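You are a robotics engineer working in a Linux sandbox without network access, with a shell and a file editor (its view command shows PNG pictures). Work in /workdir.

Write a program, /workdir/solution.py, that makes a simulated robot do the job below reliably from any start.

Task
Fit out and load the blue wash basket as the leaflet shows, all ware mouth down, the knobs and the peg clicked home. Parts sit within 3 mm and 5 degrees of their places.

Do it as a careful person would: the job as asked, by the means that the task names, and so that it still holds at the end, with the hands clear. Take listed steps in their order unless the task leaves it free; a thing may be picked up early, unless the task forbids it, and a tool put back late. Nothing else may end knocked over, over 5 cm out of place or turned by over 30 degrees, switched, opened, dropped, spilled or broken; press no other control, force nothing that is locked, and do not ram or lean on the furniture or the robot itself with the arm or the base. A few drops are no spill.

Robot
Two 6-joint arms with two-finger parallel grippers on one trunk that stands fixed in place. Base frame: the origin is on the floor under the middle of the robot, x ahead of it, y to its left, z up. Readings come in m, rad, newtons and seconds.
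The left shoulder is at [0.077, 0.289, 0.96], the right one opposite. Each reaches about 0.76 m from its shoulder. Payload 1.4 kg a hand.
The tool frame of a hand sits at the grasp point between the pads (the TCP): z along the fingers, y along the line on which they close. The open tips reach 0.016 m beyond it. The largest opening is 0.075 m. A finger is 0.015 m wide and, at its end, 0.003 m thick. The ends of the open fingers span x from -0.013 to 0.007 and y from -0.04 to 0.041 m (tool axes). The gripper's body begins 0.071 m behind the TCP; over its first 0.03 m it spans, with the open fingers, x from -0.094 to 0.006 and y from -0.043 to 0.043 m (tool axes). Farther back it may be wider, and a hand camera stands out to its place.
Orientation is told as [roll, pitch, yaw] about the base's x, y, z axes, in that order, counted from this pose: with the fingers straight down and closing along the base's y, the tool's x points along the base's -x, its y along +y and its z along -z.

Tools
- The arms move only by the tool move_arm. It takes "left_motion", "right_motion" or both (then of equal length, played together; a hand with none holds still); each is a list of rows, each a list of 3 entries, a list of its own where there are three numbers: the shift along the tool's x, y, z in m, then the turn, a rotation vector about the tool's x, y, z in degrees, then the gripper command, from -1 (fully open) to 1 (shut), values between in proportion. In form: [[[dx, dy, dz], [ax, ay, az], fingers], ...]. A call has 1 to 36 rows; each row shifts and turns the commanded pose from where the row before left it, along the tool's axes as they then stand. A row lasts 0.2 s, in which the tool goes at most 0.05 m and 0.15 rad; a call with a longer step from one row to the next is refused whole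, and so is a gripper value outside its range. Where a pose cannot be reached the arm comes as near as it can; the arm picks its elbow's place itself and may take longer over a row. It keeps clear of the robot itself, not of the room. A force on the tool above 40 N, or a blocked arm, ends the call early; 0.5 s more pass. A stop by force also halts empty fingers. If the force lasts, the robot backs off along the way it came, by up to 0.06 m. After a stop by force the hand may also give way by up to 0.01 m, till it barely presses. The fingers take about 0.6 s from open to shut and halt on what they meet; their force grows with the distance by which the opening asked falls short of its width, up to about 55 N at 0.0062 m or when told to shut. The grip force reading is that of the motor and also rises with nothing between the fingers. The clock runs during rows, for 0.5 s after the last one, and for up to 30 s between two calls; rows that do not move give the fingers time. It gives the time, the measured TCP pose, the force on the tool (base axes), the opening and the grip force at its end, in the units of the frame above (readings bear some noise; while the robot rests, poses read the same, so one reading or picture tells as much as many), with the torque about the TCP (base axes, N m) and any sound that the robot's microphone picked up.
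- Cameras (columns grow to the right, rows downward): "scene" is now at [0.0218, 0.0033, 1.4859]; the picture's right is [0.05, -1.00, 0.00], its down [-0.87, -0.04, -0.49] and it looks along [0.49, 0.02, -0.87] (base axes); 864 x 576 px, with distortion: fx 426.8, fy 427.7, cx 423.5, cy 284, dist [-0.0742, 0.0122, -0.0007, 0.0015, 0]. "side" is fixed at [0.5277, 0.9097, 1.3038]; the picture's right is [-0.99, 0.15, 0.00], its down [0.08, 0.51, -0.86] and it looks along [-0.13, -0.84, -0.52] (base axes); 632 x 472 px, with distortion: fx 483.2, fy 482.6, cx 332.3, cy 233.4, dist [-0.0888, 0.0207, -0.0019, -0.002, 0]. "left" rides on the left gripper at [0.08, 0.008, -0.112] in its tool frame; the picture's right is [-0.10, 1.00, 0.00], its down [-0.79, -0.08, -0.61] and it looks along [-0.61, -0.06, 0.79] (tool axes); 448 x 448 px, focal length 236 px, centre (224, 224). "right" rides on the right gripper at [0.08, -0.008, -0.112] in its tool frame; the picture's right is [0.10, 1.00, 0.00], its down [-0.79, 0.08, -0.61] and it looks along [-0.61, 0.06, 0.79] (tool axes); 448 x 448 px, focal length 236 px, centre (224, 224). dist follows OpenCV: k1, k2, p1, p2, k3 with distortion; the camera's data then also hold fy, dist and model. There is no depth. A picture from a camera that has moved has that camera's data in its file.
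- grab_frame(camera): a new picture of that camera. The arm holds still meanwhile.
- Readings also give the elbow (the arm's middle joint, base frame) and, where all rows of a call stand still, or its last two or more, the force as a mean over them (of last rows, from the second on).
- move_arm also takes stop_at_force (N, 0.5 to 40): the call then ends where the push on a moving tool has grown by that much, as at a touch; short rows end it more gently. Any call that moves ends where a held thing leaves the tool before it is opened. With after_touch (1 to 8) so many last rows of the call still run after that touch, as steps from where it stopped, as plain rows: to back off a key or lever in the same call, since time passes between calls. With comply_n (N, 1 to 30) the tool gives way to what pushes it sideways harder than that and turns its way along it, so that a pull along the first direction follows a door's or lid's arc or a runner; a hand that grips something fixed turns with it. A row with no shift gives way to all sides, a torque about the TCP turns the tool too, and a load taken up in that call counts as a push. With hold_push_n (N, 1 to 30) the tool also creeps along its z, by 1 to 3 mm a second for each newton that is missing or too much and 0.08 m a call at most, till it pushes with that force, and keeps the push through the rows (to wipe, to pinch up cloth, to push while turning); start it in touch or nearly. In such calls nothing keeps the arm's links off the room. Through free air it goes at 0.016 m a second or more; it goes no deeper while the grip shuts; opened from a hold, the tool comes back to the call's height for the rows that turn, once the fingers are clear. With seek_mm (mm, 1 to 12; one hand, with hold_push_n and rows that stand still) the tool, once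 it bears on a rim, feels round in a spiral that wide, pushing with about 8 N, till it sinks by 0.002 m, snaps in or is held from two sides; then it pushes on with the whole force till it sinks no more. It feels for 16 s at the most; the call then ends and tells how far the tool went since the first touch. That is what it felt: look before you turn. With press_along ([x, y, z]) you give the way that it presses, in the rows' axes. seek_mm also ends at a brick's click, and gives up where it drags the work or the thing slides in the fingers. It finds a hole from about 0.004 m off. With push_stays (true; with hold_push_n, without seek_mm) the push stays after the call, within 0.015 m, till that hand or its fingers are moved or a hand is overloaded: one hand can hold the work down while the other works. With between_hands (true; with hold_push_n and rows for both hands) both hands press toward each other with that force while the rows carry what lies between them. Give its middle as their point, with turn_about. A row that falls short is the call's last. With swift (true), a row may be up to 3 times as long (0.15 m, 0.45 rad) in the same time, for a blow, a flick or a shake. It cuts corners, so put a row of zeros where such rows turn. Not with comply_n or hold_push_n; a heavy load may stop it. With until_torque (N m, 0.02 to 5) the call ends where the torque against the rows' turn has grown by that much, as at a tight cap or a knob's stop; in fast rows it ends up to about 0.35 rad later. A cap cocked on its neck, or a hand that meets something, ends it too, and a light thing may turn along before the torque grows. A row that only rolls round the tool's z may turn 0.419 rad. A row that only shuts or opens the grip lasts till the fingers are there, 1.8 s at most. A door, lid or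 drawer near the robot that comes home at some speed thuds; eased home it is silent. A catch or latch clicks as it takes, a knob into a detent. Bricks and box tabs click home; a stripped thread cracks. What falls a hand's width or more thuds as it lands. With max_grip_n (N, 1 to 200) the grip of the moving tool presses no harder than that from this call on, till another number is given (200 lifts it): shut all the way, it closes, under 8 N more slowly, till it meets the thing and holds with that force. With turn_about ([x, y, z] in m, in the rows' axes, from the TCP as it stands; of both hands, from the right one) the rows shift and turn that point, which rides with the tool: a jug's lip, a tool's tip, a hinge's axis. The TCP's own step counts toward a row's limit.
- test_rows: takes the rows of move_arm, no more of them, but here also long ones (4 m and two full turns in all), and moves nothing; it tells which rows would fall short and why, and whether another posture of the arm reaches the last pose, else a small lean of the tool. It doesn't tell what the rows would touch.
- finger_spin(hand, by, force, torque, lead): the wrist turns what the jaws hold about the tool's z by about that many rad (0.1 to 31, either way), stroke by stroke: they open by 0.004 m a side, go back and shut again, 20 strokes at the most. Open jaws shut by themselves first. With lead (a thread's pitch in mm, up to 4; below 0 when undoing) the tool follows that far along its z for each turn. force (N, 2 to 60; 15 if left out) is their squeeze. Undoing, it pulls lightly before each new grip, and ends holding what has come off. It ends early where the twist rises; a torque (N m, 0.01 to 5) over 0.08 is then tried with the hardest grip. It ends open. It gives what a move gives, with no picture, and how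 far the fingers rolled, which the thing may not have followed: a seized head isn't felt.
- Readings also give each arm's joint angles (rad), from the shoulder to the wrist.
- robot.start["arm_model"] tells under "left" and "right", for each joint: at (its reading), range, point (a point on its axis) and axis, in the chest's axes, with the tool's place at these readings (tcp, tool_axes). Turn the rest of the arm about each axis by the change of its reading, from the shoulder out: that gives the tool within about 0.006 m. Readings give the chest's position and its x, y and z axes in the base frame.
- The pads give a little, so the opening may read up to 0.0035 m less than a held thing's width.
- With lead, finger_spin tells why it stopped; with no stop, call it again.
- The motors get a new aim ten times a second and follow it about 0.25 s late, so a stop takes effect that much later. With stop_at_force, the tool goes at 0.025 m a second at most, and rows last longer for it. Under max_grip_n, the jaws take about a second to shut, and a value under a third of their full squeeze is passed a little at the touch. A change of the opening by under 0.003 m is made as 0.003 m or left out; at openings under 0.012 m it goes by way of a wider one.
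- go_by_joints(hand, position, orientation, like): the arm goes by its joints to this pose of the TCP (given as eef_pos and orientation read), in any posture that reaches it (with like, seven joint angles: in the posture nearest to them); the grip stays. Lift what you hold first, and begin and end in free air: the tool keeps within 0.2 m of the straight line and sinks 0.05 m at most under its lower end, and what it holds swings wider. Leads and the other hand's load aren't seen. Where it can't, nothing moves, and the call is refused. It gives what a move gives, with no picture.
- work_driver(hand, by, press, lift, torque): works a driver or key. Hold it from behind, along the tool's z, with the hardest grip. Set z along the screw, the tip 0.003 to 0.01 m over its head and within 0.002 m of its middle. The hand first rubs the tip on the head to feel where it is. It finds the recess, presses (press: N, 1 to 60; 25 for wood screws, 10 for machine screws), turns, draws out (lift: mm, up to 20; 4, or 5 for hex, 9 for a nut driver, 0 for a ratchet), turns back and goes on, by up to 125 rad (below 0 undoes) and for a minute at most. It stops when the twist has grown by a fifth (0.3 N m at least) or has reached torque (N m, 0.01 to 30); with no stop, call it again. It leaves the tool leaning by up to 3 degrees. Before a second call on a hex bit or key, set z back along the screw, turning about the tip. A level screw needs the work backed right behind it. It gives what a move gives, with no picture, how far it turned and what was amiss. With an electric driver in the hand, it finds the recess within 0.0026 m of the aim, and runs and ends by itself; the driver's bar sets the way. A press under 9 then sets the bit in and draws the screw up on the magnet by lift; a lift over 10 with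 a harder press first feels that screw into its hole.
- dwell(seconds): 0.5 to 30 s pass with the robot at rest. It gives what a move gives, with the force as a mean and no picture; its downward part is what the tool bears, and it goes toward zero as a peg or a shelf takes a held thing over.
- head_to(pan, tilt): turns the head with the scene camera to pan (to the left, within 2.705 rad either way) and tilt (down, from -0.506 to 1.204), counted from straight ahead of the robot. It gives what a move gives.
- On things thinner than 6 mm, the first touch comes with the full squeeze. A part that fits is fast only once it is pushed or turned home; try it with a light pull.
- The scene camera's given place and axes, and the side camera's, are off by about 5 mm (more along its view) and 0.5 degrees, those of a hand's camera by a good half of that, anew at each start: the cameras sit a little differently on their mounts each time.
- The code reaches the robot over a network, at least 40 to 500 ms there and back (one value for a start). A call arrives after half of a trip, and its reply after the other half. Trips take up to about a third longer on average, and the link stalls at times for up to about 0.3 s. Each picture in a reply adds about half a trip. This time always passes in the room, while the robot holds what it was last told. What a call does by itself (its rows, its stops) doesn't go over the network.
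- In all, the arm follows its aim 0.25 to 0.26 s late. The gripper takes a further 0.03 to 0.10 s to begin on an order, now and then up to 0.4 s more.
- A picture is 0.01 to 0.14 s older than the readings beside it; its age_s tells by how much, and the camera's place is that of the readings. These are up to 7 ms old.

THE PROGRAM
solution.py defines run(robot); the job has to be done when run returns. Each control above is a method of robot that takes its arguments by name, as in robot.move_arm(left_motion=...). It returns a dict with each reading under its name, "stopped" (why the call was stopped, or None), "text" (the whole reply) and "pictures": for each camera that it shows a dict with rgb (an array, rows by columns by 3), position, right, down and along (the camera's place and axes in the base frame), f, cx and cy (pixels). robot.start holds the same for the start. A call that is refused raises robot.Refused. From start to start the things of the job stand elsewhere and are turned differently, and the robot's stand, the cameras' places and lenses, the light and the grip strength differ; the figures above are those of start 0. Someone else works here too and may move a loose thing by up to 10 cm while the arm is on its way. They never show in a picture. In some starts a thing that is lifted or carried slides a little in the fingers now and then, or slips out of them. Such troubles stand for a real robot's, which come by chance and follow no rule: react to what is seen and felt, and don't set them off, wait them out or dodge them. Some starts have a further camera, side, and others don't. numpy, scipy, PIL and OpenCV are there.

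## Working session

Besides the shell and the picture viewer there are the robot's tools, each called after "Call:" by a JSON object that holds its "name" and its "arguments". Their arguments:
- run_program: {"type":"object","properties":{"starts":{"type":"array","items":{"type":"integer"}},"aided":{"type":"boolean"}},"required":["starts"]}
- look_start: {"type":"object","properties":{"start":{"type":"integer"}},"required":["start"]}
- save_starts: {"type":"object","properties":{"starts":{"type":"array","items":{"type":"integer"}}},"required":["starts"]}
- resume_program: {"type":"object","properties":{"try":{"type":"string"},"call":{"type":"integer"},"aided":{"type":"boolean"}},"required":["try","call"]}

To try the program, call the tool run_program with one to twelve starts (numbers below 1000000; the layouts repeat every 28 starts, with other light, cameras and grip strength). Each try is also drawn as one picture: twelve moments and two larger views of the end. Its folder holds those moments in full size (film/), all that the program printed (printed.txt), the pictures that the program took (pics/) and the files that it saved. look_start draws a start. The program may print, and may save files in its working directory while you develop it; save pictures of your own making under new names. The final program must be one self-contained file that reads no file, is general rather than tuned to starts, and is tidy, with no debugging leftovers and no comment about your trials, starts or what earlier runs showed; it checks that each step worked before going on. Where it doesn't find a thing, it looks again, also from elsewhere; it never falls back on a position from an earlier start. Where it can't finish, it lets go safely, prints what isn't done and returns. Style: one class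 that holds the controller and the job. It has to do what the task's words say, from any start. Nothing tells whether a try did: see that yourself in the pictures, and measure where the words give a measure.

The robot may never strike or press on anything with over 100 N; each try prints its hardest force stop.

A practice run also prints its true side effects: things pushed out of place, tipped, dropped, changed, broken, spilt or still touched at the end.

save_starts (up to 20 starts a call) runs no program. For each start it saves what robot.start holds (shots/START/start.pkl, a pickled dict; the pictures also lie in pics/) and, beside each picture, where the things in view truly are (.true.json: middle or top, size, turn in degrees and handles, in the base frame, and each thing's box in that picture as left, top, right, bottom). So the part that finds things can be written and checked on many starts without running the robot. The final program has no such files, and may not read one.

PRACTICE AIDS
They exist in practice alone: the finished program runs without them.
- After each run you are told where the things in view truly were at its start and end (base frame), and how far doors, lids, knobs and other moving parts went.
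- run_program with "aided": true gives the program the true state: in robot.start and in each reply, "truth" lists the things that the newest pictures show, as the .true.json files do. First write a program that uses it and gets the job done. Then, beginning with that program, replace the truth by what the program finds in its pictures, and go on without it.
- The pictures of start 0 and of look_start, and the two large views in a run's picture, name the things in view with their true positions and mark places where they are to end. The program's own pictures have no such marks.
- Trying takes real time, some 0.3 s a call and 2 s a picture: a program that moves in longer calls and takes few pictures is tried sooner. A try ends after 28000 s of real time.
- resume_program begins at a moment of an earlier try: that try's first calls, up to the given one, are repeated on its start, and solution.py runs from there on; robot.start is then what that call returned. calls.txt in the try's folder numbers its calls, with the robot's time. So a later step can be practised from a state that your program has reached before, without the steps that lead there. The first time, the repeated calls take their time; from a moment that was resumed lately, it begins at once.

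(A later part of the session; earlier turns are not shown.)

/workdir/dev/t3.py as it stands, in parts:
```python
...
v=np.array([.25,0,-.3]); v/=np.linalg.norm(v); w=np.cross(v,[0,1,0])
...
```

View /workdir/v/a.png

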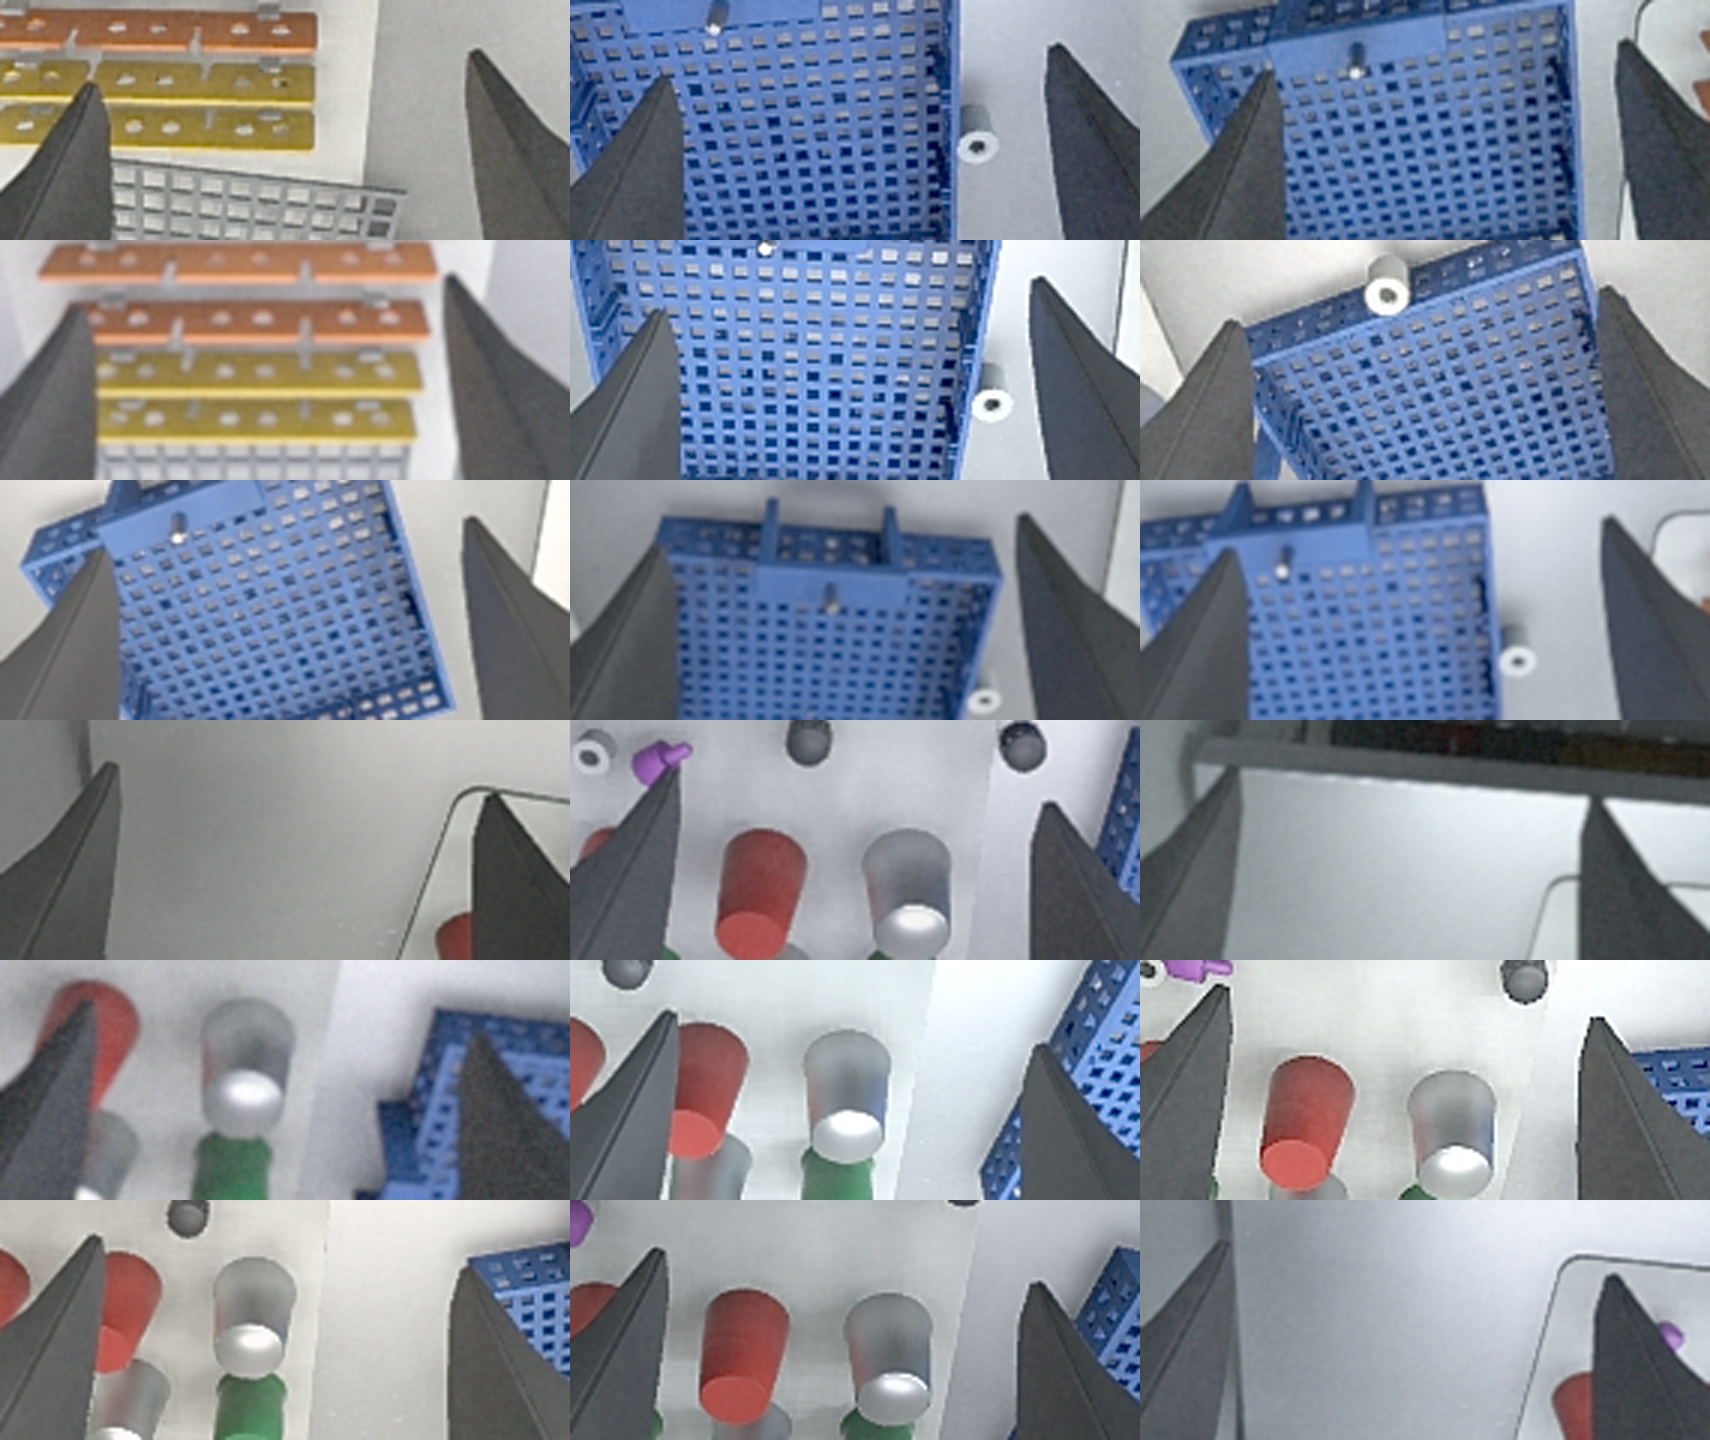

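```bash
cd /workdir; ls; ls dev runs; cat dev/base.py; cat dev/vis0.py
```

```text
dev
kin.py
mont.py
pics
rect.py
runs
shots
solution.py
start0
v
dev:
Cs.pkl
Cs2.pkl
base.py
m1.py
m2.py
m3.py
m4.py
m5.py
m6.py
m7.py
m8.py
t1.py
t2.py
t3.py
vis0.py

runs:
003_start1
004_start1
005_start1
006_start1
007_start1
import numpy as np, time, pickle, cv2
from scipy.spatial.transform import Rotation as Rot
np.set_printoptions(precision=4,suppress=True,linewidth=200)
R0=np.diag([-1.,1,-1])
SIDE={'left':1,'right':-1}
def Rof(o): return Rot.from_euler('xyz',o).as_matrix()@R0
def rx(a): c,s=np.cos(a),np.sin(a); return np.array([[1,0,0],[0,c,-s],[0,s,c]])
def ry(a): c,s=np.cos(a),np.sin(a); return np.array([[c,0,s],[0,1,0],[-s,0,c]])
def rz(a): c,s=np.cos(a),np.sin(a); return np.array([[c,-s,0],[s,c,0],[0,0,1]])
rad=np.radians
def fk(h,q):
    s=SIDE[h]; a=-s*q[0]; A=rz(a)
    p=np.array([.06,.3*s,.96])+A@(np.array([.02,0,0])+ry(q[1])@[0,0,.264]+ry(q[1]+q[3]-np.pi/2)@[.245,0,.06]+ry(q[1]+q[3]+q[4]-np.pi)@[0,0,-.074])
    R=A@ry(q[1]+q[3]+q[4]-np.pi)@rx(s*(q[5]-np.pi/2))@rz(s*q[6])
    return p+R@[-.044,0,-.1663],R@R0
def ik(h,p,R):
    s=SIDE[h]; G=R@R0
    w=np.asarray(p)-G@[-.044,0,-.1663]-[.06,.3*s,.96]
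    a=np.arctan2(w[1],w[0]); M=rz(-a)@G
    phi=np.arctan2(M[0,2],M[2,2]); b=-np.arcsin(M[1,2]); c=np.arctan2(M[1,0],M[1,1])
    r=np.hypot(w[0],w[1])-.02+.074*np.sin(phi); z=w[2]+.074*np.cos(phi)
    L1,L2=.264,np.hypot(.245,.06); d=np.hypot(r,z)
    if d>L1+L2: return None
    e=np.arccos((d*d-L1*L1-L2*L2)/(2*L1*L2))
    q2=np.arctan2(r,z)-np.arctan2(L2*np.sin(e),L1+L2*np.cos(e))
    q4=e+np.arctan2(.06,.245)
    return np.array([-s*a,q2,0,q4,phi+np.pi-q2-q4,np.pi/2+s*b,s*c])
LO=np.array([-2.58,-1.53,-1,.3,-1.535,.035,-2.059]); HI=np.array([3.01,2.059,1,3.05,1.535,3.1,2.059])
def ok(h,p,R,m=.03):
    q=ik(h,p,R); return q is not None and (q>LO+m).all() and (q<HI-m).all()
def ori(yaw=0,tilt=0,side=0):
    return rz(rad(yaw))@ry(-rad(tilt))@rx(rad(side))@R0
CAM={h:np.array([.08,.008*s,-.112]) for h,s in SIDE.items()}
ALONG={h:np.array([-.61,-.06*s,.79]) for h,s in SIDE.items()}
class Arm:
    def __init__(s,robot):
        s.robot=robot; s.r=robot.start; s.log=[]
        s.cmd={h:s.pose(h) for h in SIDE}; s.g={h:-1 for h in SIDE}
    def pose(s,h): return np.array(s.r[h+'_eef_pos']),Rof(s.r[h+'_orientation'])
    def rows(s,h,p,R,g=None,step=.03,turn=.13,frm=None):
        p0,R0_=frm or s.cmd[h]; s.cmd[h]=(p,R)
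        rv=Rot.from_matrix(R0_.T@R).as_rotvec(); n=max(1,int(np.ceil(max(np.linalg.norm(p-p0)/step,np.linalg.norm(rv)/turn))))
        g=s.g[h] if g is None else g; s.g[h]=g
        out=[]
        for i in range(n):
            Ri=R0_@Rot.from_rotvec(rv*i/n).as_matrix()
            out.append([list(map(float,Ri.T@(p-p0)/n)),list(map(float,np.degrees(rv/n))),g])
        return out
    def call(s,h,rows,**k):
        while rows:
            s.r=s.robot.move_arm(**{h+'_motion':rows[:36]},**k); rows=rows[36:]
            if s.r['stopped']: print('STOP',s.r['stopped']); s.cmd[h]=s.pose(h); break
        return s.r
    def move(s,h,p,R,g=None,step=.03,**k):
        p=np.array(p,float)
        if not ok(h,p,R): print('unreachable?',p,ik(h,p,R))
        return s.call(h,s.rows(h,p,R,g,step),**k)
    def snap(s,c,tag=''):
        r=s.robot.grab_frame(camera=c); pic=r['pictures'][c]
        s.log.append(dict(cam=c,tag=tag,pic=pic,r={k:v for k,v in s.r.items() if k not in('pictures',)}))
        return pic
    def view(s,h,target,R,dist,off=(0,0)):
        """put the camera so that target appears at off (tan units, right, up)"""
        al=ALONG[h]; dn=np.array([-.79,-.08*SIDE[h],-.61]); rt=np.array([-.1*SIDE[h],1,0])
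        d=al+off[0]*rt-off[1]*dn; d/=np.linalg.norm(d)
        return np.array(target)-R@(CAM[h]+dist*d)
    def save(s): pickle.dump(s.log,open('log.pkl','wb'))
import sys; sys.path.insert(0,'/workdir')
from dev.base import *
from dev.m1 import camT,rectify,K
F=236.3
def pix(C): return C[...,:2]/C[...,2:]*F+223.5
def inv(T):
    I=np.eye(4); I[:3,:3]=T[:3,:3].T; I[:3,3]=-T[:3,:3].T@T[:3,3]; return I
def ap(T,P): return P@T[:3,:3].T+T[:3,3]
def expT(x):
    T=np.eye(4); T[:3,:3]=Rot.from_rotvec(x[3:6]).as_matrix(); T[:3,3]=x[:3]; return T
def logT(T): return np.r_[T[:3,3],Rot.from_matrix(T[:3,:3]).as_rotvec()]
def samp(img,uv):
    s=uv.shape[:-1]; u=uv.reshape(-1,2).astype(np.float32); n=len(u); pad=(-n)%256
    u=np.vstack([u,np.zeros((pad,2),np.float32)]).reshape(-1,256,2)
    o=cv2.remap(img,u,None,cv2.INTER_LINEAR,borderMode=cv2.BORDER_REPLICATE)
    return o.reshape((-1,)+img.shape[2:])[:n].reshape(s+img.shape[2:])
def seg(a,b,out,n):
    a,b=np.array(a,float),np.array(b,float); t=(np.arange(n)+.5)/n
    return np.c_[a+t[:,None]*(b-a),np.tile((b-a)/np.linalg.norm(b-a),(n,1)),np.tile(out,(n,1))]
def rect(x0,x1,y0,y1,z,nx,ny,s=1):
    return np.vstack([seg([x0,y0,z],[x1,y0,z],[0,-s,0],nx),seg([x0,y1,z],[x1,y1,z],[0,s,0],nx),seg([x0,y0,z],[x0,y1,z],[-s,0,0],ny),seg([x1,y0,z],[x1,y1,z],[s,0,0],ny)])
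def blocked(c,P,boxes):
    d=(c-P); d[np.abs(d)<1e-9]=1e-9; hit=np.zeros(len(P),bool)
    for b in boxes:
        t0=(np.array(b[0::2])-P)/d; t1=(np.array(b[1::2])-P)/d
        a=np.minimum(t0,t1).max(1); e=np.maximum(t0,t1).min(1)
        hit|=(e>np.maximum(a,.004))&(a<1)
    return hit
def normals(C,E):
    P=ap(C,E[:,:3]); uv=pix(P); t=pix(ap(C,E[:,:3]+1e-4*E[:,3:6]))-uv; o=pix(ap(C,E[:,:3]+1e-4*E[:,6:9]))-uv
    n=np.c_[t[:,1],-t[:,0]]; n/=np.linalg.norm(n,axis=1)[:,None]+1e-12; n*=np.sign((n*o).sum(1))[:,None]
    return uv,n,P[:,2]
def measure(img,uv,n,r):
    s=np.arange(-r-1,r+1.01,.5); v=samp(img,uv[:,None]+s[None,:,None]*n[:,None])
    g=v[:,:-2]-v[:,2:]; s=s[1:-1]
    w=g*np.exp(-.5*(s/r)**2); k=np.clip(w.argmax(1),1,len(s)-2); i=np.arange(len(k))
    a,b,c=g[i,k-1],g[i,k],g[i,k+1]; d=np.clip(.5*(a-c)/np.minimum(a-2*b+c,-1e-6),-1,1)
    return s[k]+.5*d,np.where((b>=a)&(b>=c),b,0)
FING={'right':[[(448,448),(448,330),(410,318),(385,275),(300,195),(284,195),(284,312),(235,305),(165,305),(172,185),(160,185),(80,250),(35,320),(0,330),(0,448)]],
      'left':[[(448,448),(448,330),(425,325),(390,270),(295,188),(282,188),(294,310),(235,312),(168,320),(170,198),(155,198),(90,260),(45,320),(0,330),(0,448)]]}
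def fmask(h):
    m=np.ones((448,448),np.uint8); cv2.fillPoly(m,[np.array(FING[h][0])],0); m[:3]=0; m[:,:3]=0; m[:,-3:]=0; return m.astype(np.float32)
def blue(rgb):
    f=rgb.astype(np.float32); return cv2.GaussianBlur(f[...,2]-f[...,0],(0,0),.6)
def draw(rgb,uv,sc=3,col=(255,255,0)):
    im=cv2.resize(rgb,None,fx=sc,fy=sc,interpolation=cv2.INTER_CUBIC)
    for p in uv: cv2.circle(im,tuple(np.round(((p+.5)*sc-.5)*16).astype(int)),16,col,-1,cv2.LINE_AA,4)
    return im
def gn(f,x,scale,iters=4,eps=1e-6,nprior=0):
    x=np.array(x,float)
    for _ in range(iters):
        r=f(x); J=np.stack([(f(x+eps*e)-r)/eps for e in np.eye(len(x))],1)
        w=1/(1+(r/scale)**2)
        if nprior: w[:nprior]=1
        x=x-np.linalg.solve(J.T@(J*w[:,None])+1e-6*np.eye(len(x)),J.T@(w*r))
    return x,f(x)
```

View /workdir/start0/pics/000_scene.png

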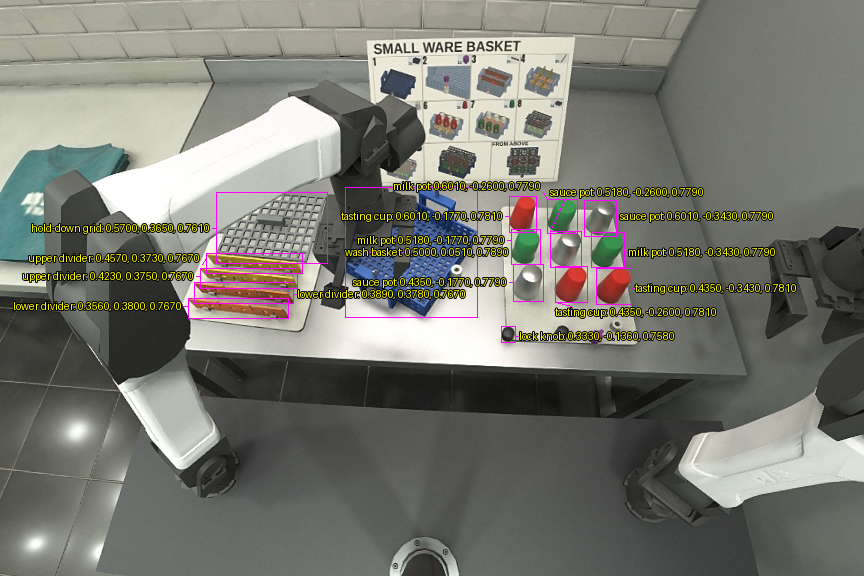

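```bash
cd /workdir; cat dev/m1.py dev/m2.py; cat mont.py; cat rect.py; ls v | head -80; ls runs/006_start1 runs/006_start1/pics | head -70
```

```text
import sys; sys.path.insert(0,'/workdir')
from dev.base import *
L=pickle.load(open('runs/006_start1/log.pkl','rb'))
K=np.array([[236.3,0,223.5],[0,236.3,223.5],[0,0,1]])
def camT(pic):
    T=np.eye(4); T[:3,:3]=Rot.from_matrix(np.array([pic['right'],pic['down'],pic['along']]).T).as_matrix(); T[:3,3]=pic['position']; return T
def rectify(rgb,T,o,ex,ey,a,b,res):
    A,B=np.meshgrid(np.arange(a[0],a[1],res),np.arange(b[1],b[0],-res))
    P=np.array(o)+A[...,None]*np.array(ex)+B[...,None]*np.array(ey)
    C=(P-T[:3,3])@T[:3,:3]; uv=(C@K.T); uv=(uv[...,:2]/uv[...,2:]).astype(np.float32)
    return cv2.remap(rgb,uv[...,0],uv[...,1],cv2.INTER_CUBIC)
if __name__=='__main__':
    e=L[1]; pts=np.array([(402,113),(660,198),(570,510),(207,305)],float); uv=np.c_[447.5-pts[:,0]/2,329.5-pts[:,1]/2]
    s=.1015
    W=np.array([[s,s,.04],[s,-s,.04],[-s,-s,.04],[-s,s,.04]])
    T0=camT(e['pic']); T0[:3,3]-=[.506,-.012,.74]; I=np.linalg.inv(T0); _,rv,tv=cv2.solvePnP(W,uv,K,None,cv2.Rodrigues(I[:3,:3].copy())[0],I[:3,3:].copy(),True); R=cv2.Rodrigues(rv)[0]
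    T=np.eye(4); T[:3,:3]=R.T; T[:3,3]=-R.T@tv[:,0]
    print(T, cv2.projectPoints(W,rv,tv,K,None)[0][:,0]-uv)
    B=camT(e['pic'])@np.linalg.inv(T); print(B, Rot.from_matrix(B[:3,:3]).as_rotvec(degrees=True))
    ims=[rectify(e['pic']['rgb'],T,[0,0,z],[0,-1,0],[1,0,0],(-.13,.13),(-.13,.13),.0003) for z in (.004,.04)]
    cv2.imwrite('v/a.png',np.hstack(ims)[...,::-1])
from vis0 import *
from scipy.optimize import least_squares
L=[e for e in pickle.load(open('runs/006_start1/log.pkl','rb'))]
idx=[1,2,3,4,5,6,7,8,9,10,11,12,34,35,36,37,38,39]
names='pitch hole zf zr ri ro hx0 hx1 hy zh'.split()
g=np.array([.0131,.0076,.004,.042,.0966,.1008,.1035,.1215,.039,.074])
def model(g):
    pitch,hole,zf,zr,ri,ro,hx0,hx1,hy,zh=g; E=[]
    for i in range(-7,8):
        for j in range(-7,8): E.append(rect(i*pitch-hole/2,i*pitch+hole/2,j*pitch-hole/2,j*pitch+hole/2,zf,1,1,-1))
    E+=[rect(-ro,ro,-ro,ro,zr,40,40),rect(-ri,ri,-ri,ri,zr,40,40,-1),rect(hx0,hx1,-hy,hy,zh,4,16),rect(-hx1,-hx0,-hy,hy,zh,4,16)]
    return np.vstack(E)
def boxes(g):
    pitch,hole,zf,zr,ri,ro,hx0,hx1,hy,zh=g
    return [(ri,ro,-ro,ro,0,zr),(-ro,-ri,-ro,ro,0,zr),(-ro,ro,ri,ro,0,zr),(-ro,ro,-ro,-ri,0,zr),(hx0,hx1,-hy,hy,0,zh),(-hx1,-hx0,-hy,hy,0,zh)]
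def fit(e,C,E,bx,sched):
    img=blue(e['pic']['rgb']); m=fmask(e['cam'])
    for r in sched:
        uv,n,z=normals(C,E); v=(z>.03)&(samp(m,uv)>.99)&~blocked(inv(C)[:3,3],E[:,:3],bx)
        d,s=measure(img,uv[v],n[v],r); ok=s>6
        I=np.where(v)[0][ok]; tgt=uv[I]+d[ok,None]*n[I]; nn=n[I]; w=np.minimum(s[ok]/25,1)
        f=lambda x:((pix(ap(C@expT(x),E[I,:3]))-tgt)*nn).sum(1)*w
        x,res=gn(f,np.zeros(6),r/4,3); C=C@expT(x)
    res=res/w
    return C,I,tgt,nn,w,(w*(np.abs(res)<.7)).sum()/v.sum()
if __name__=='__main__':
    B=np.eye(4); B[:3,:3]=rz(rad(89)); B[:3,3]=[.506,-.012,.74]
    E=model(g); bx=boxes(g); Cs={}
    rng=np.random.default_rng(0)
    for i in idx:
        e=L[i]; T=camT(e['pic']); tcp=np.array(e['r'][e['cam']+'_eef_pos']); best=None
        az=np.arctan2(tcp[1]-.3*SIDE[e['cam']],tcp[0]-.06)
        for k in range(40):
            D=np.eye(4); D[:3,:3]=Rot.from_rotvec(rz(az)@(rad([0,-3,0])+rng.normal(size=3)*rad([2,2.5,2]))).as_matrix(); D[:3,3]=tcp-D[:3,:3]@tcp+rng.normal(size=3)*.004
            try: o=fit(e,inv(D@T)@B,np.vstack([E[:900:7],E[900:]]),bx,[14,10,7,5,3,2])
            except Exception as x: continue
            if best is None or o[-1]>best[-1]: best=o
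        o=fit(e,best[0],E,bx,[3,2,2]); Cs[i]=o[0]
        D=B@inv(o[0])@inv(T); print(i,e['cam'],round(o[-1],2),(ap(D,tcp)-tcp)*1000,rz(-az)@np.degrees(logT(D)[3:]),flush=True)
    pickle.dump(Cs,open('dev/Cs.pkl','wb'))
import sys,glob,cv2,numpy as np
def mont(fs,out,cols=3,sc=1.0,rot=True,crop=None):
    ims=[]
    for f in fs:
        im=cv2.imread(f) if isinstance(f,str) else f
        if isinstance(f,str) and im.shape[0]==448:
            if crop: im=im[crop[0]:crop[1],crop[2]:crop[3]]
            if rot: im=im[::-1,::-1]
        im=cv2.resize(im,None,fx=sc,fy=sc,interpolation=cv2.INTER_CUBIC)
        if isinstance(f,str): cv2.putText(im,f.split('/')[-1][:-4],(5,15),0,.5,(0,255,255),1)
        ims.append(im)
    H=max(i.shape[0] for i in ims); W=max(i.shape[1] for i in ims)
    ims=[cv2.copyMakeBorder(i,0,H-i.shape[0],0,W-i.shape[1],cv2.BORDER_CONSTANT) for i in ims]
    while len(ims)%cols: ims.append(ims[0]*0)
    cv2.imwrite(out,np.vstack([np.hstack(ims[i:i+cols]) for i in range(0,len(ims),cols)]))
if __name__=='__main__':
    mont(sys.argv[4:],sys.argv[1],int(sys.argv[2]),float(sys.argv[3]),crop=(0,330,0,448))
import numpy as np, cv2, json, pickle
def project(cam,P):
    P=np.asarray(P,float); d=P-np.array(cam['position'])
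    z=d@np.array(cam['along']); x=d@np.array(cam['right'])/z; y=d@np.array(cam['down'])/z
    if 'dist' in cam:
        k1,k2,p1,p2,k3=cam['dist']; r2=x*x+y*y; g=1+k1*r2+k2*r2*r2+k3*r2**3
        x,y=x*g+2*p1*x*y+p2*(r2+2*x*x), y*g+p1*(r2+2*y*y)+2*p2*x*y
    return np.stack([cam['cx']+cam['f']*x,cam['cy']+cam.get('fy',cam['f'])*y],-1)
def top(cam,z,x0,x1,y0,y1,res):
    X,Y=np.meshgrid(np.arange(x1,x0,-res),np.arange(y1,y0,-res),indexing='ij')
    uv=project(cam,np.stack([X,Y,X*0+z],-1)).astype(np.float32)
    return cv2.remap(cam['rgb'],uv[...,0],uv[...,1],cv2.INTER_CUBIC)
a.png
b.png
c.png
d.png
e.png
leaf0.png
m0.png
m1.png
runs/006_start1:
calls.txt
film
film.png
log.pkl
pics
printed.txt
solution.py

runs/006_start1/pics:
000_left.json
000_left.png
000_right.json
000_right.png
000_scene.json
000_scene.png
000_side.json
000_side.png
002_scene.json
002_scene.png
004_right.json
004_right.png
007_right.json
007_right.png
009_right.json
009_right.png
011_right.json
011_right.png
013_right.json
013_right.png
016_right.json
016_right.png
018_right.json
018_right.png
020_right.json
020_right.png
023_right.json
023_right.png
025_right.json
025_right.png
027_right.json
027_right.png
030_right.json
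030_right.png
032_right.json
032_right.png
034_right.json
034_right.png
037_right.json
037_right.png
039_right.json
039_right.png
041_right.json
041_right.png
044_right.json
044_right.png
046_right.json
046_right.png
051_left.json
051_left.png
053_left.json
053_left.png
055_left.json
055_left.png
058_left.json
058_left.png
060_left.json
060_left.png
063_left.json
063_left.png
```

```bash
cd /workdir; cat dev/t2.py dev/t3.py; cat shots/3/pics/*scene.true.json | head -c 2500; python3 -c "
import pickle
s=pickle.load(open('shots/3/start.pkl','rb'))
print(s.keys()); print({k:(v if k!='rgb' else v.shape) for k,v in s['pictures']['scene'].items()})
"
```

```text
R_=[([.42,-.05,.90],(20,0,0)),([.50,-.02,.92],(10,20,0)),([.52,-.0,.88],(10,25,0)),([.46,-.02,.87],(10,10,0)),([.48,.0,.88],(45,15,0)),([.46,.0,.88],(80,10,0)),([.46,-.05,.88],(90,0,-15)),([.47,.03,.88],(60,20,0)),([.44,-.06,.87],(-45,0,10)),([.44,-.10,.87],(-80,0,10)),([.40,-.04,.85],(0,15,0)),([.50,-.02,.96],(20,25,0)),
([.38,-.2,.90],(0,0,0)),([.35,-.2,.80],(0,0,0)),([.33,-.2,.79],(0,30,0)),([.36,-.36,.85],(0,0,0)),([.35,-.36,.82],(0,30,0)),([.44,-.30,.90],(0,10,0)),([.55,-.30,.92],(0,20,0))]
L_=[([.40,.32,.90],(0,0,0)),([.40,.32,.84],(0,10,0)),([.36,.32,.83],(0,30,0)),([.36,.40,.82],(0,25,0)),([.36,.24,.82],(0,25,0)),([.40,.32,.84],(-90,0,0)),([.40,.25,.83],(-70,0,0)),([.40,.38,.83],(70,0,0)),([.48,.32,.86],(0,10,0)),([.60,.36,.88],(0,30,0)),([.62,.34,.84],(0,30,0)),([.60,.42,.84],(0,30,0)),([.60,.27,.84],(0,30,0)),([.58,.34,.94],(0,30,0)),
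([.46,.1,.92],(-30,15,0)),([.46,.0,.88],(-60,15,0)),([.46,.0,.88],(-90,10,15)),([.46,-.06,.88],(-70,25,0)),([.56,.03,.88],(-40,25,0)),([.45,.07,.88],(45,0,-15))]
def run(robot):
    a=Arm(robot)
    robot.head_to(pan=0,tilt=1.0); a.snap('scene')
    for h,L in (('right',R_),('left',L_)):
        home=a.cmd[h]
        for p,o in L:
            a.move(h,p,ori(*o)); a.snap(h,str((p,o)))
        a.move(h,a.cmd[h][0]+[0,0,.05],a.cmd[h][1]); a.move(h,*home)
    a.save()
def tool(z,x):
    z=np.array(z,float); z/=np.linalg.norm(z); x=np.array(x,float); x-=z*(x@z); x/=np.linalg.norm(x); return np.c_[x,np.cross(z,x),z]
v=np.array([.25,0,-.3]); v/=np.linalg.norm(v); w=np.cross(v,[0,1,0])
P=np.array([.27,-.09,1.2])
PO=[(P,tool([0,-1,0],v)),(P,tool([0,-1,0],-w))]
def run(robot):
    a=Arm(robot); h='left'; home=a.cmd[h]
    robot.head_to(pan=0,tilt=.87)
    a.move(h,[.3,.2,1.1],ori(-30,30))
    for p,R in PO:
        a.move(h,p,R,-1); a.snap('scene')
        a.move(h,p,R,1); a.snap('scene'); a.snap(h)
    a.move(h,[.3,.2,1.1],ori(-30,30))
    for g in (-1,-.5,0,.5,.8,1):
        a.move(h,[.36,.15,.84],ori(0,0),g); a.snap(h); print(g,a.r[h+'_grip_width'],a.r[h+'_finger_force'])
    robot.head_to(pan=0,tilt=1.0)
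    # basket by its near wall
    a.move(h,[.408,-.012,.86],ori(-90,10),.3); a.snap(h)
    a.move(h,[.408,-.012,.775],ori(-90,10),.3,step=.015); a.snap(h)
    a.move(h,[.408,-.012,.775],ori(-90,10),1); print(a.r['text']); a.snap(h)
    a.move(h,[.35,.05,.775],ori(-130,10),1,step=.005); print(a.r['text']); a.snap(h)
    a.move(h,[.35,.05,.775],ori(-130,10),.3)
    a.move(h,[.35,.05,.9],ori(-130,10),.3); a.move(h,*home); a.snap('scene')
    a.save()
{"time_s": 0.0, "things": [{"name": "wash basket", "centre": [0.504, 0.067, 0.789], "size": [0.243, 0.223, 0.099], "yaw": 4.0, "tilt": 0, "foot_top_z": [0.74, 0.839], "box": [323, 226, 449, 364]}, {"name": "lower divider", "centre": [0.45, 0.345, 0.767], "size": [0.194, 0.003, 0.038], "yaw": -90.0, "tilt": 0, "foot_top_z": [0.748, 0.786], "box": [180, 315, 290, 328]}, {"name": "upper divider", "centre": [0.518, 0.345, 0.767], "size": [0.194, 0.003, 0.038], "yaw": -90.0, "tilt": 0, "foot_top_z": [0.748, 0.786], "box": [190, 285, 282, 297]}, {"name": "lower divider", "centre": [0.484, 0.345, 0.767], "size": [0.194, 0.003, 0.038], "yaw": -90.0, "tilt": 0, "foot_top_z": [0.748, 0.786], "box": [185, 300, 279, 312]}, {"name": "upper divider", "centre": [0.552, 0.345, 0.767], "size": [0.194, 0.003, 0.038], "yaw": -90.0, "tilt": 0, "foot_top_z": [0.748, 0.786], "box": [198, 270, 287, 283]}, {"name": "sauce pot", "centre": [0.623, -0.247, 0.779], "size": [0.053, 0.05, 0.062], "yaw": -90.0, "tilt": 180, "foot_top_z": [0.748, 0.81], "box": [531, 227, 561, 264]}, {"name": "sauce pot", "centre": [0.54, -0.165, 0.779], "size": [0.053, 0.05, 0.062], "yaw": -90.0, "tilt": 180, "foot_top_z": [0.748, 0.81], "box": [495, 261, 524, 299]}, {"name": "sauce pot", "centre": [0.706, -0.33, 0.779], "size": [0.053, 0.05, 0.062], "yaw": -90.0, "tilt": 180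, "foot_top_z": [0.748, 0.81], "box": [564, 198, 594, 233]}, {"name": "tasting cup", "centre": [0.54, -0.331, 0.781], "size": [0.051, 0.048, 0.066], "yaw": -90.0, "tilt": 180, "foot_top_z": [0.748, 0.814], "box": [580, 260, 613, 298]}, {"name": "tasting cup", "centre": [0.706, -0.164, 0.781], "size": [0.051, 0.048, 0.066], "yaw": -90.0, "tilt": 180, "foot_top_z": [0.748, 0.814], "box": [489, 196, 514, 232]}, {"name": "tasting cup", "centre": [0.54, -0.248, 0.781], "size": [0.051, 0.048, 0.066], "yaw": -90.0, "tilt": 180, "foot_top_z": [0.748, 0.814], "box": [538, 260, 568, 298]}, {"name": "milk pot", "centre": [0.623, -0.33, 0.779], "size": [0.05, 0.048, 0.061], "yaw": -90.0, "tilt": 180, "foot_top_z": [0.748, 0.809], "box": [572, 227, 603, 264]}, {"name": "milk pot", "centre": [0.623, -0.164, 0.779], "size": [0.05, 0.048, 0.061], "yaw": -90.0, "tilt": 180, "foot_top_z": [0.748, 0.809], "box": [492, 227, 520, 263]}, {"name": "milk pot", "centre": [0.706, -0.247, 0.779], "size": [0.05, 0.048, 0.061], "yaw": -90.0, "tilt": 180, "foot_top_z": [0.748, 0.809], "box": [527, 198, 555, 232]}, {"name": "hold-down grid", "centre": [0.683, 0.42dict_keys(['stopped', 'text', 'clock', 'left_eef_pos', 'left_orientation', 'left_wrist_force', 'left_ft_torque', 'left_grip_width', 'left_finger_force', 'left_joint angles', 'left_elbow', 'right_eef_pos', 'right_orientation', 'right_wrist_force', 'right_ft_torque', 'right_grip_width', 'right_finger_force', 'right_joint angles', 'right_elbow', 'chest position', 'chest axes', 'head pan, tilt', 'pictures', 'arm_model'])
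{'position': array([2.7700e-02, 6.0000e-04, 1.4921e+00]), 'right': array([ 0.0084, -1.    ,  0.    ]), 'down': array([-0.8234, -0.0069, -0.5675]), 'along': array([ 0.5675,  0.0048, -0.8234]), 'f': 466.3, 'cx': 423.5, 'cy': 284.0, 'fy': 467.2, 'dist': array([-0.0742,  0.0122, -0.0007,  0.0015,  0.    ]), 'model': 'radial', 'age_s': 0.033, 'rgb': (576, 864, 3)}
```

```bash
cd /workdir; python3 mont.py v/a.png 4 1.1 runs/006_start1/pics/0{04,11,23,30,34,37,39,41,44,46,51,55}_*t.png; ls runs/006_start1/pics | tail -40 | grep png | tr '\n' ' '
```

```text
051_left.png 053_left.png 055_left.png 058_left.png 060_left.png 063_left.png 065_left.png 068_left.png 070_left.png 072_left.png 075_left.png 077_left.png 079_left.png 081_left.png 084_left.png 086_left.png 088_left.png 090_left.png 093_left.png 095_left.png 
```

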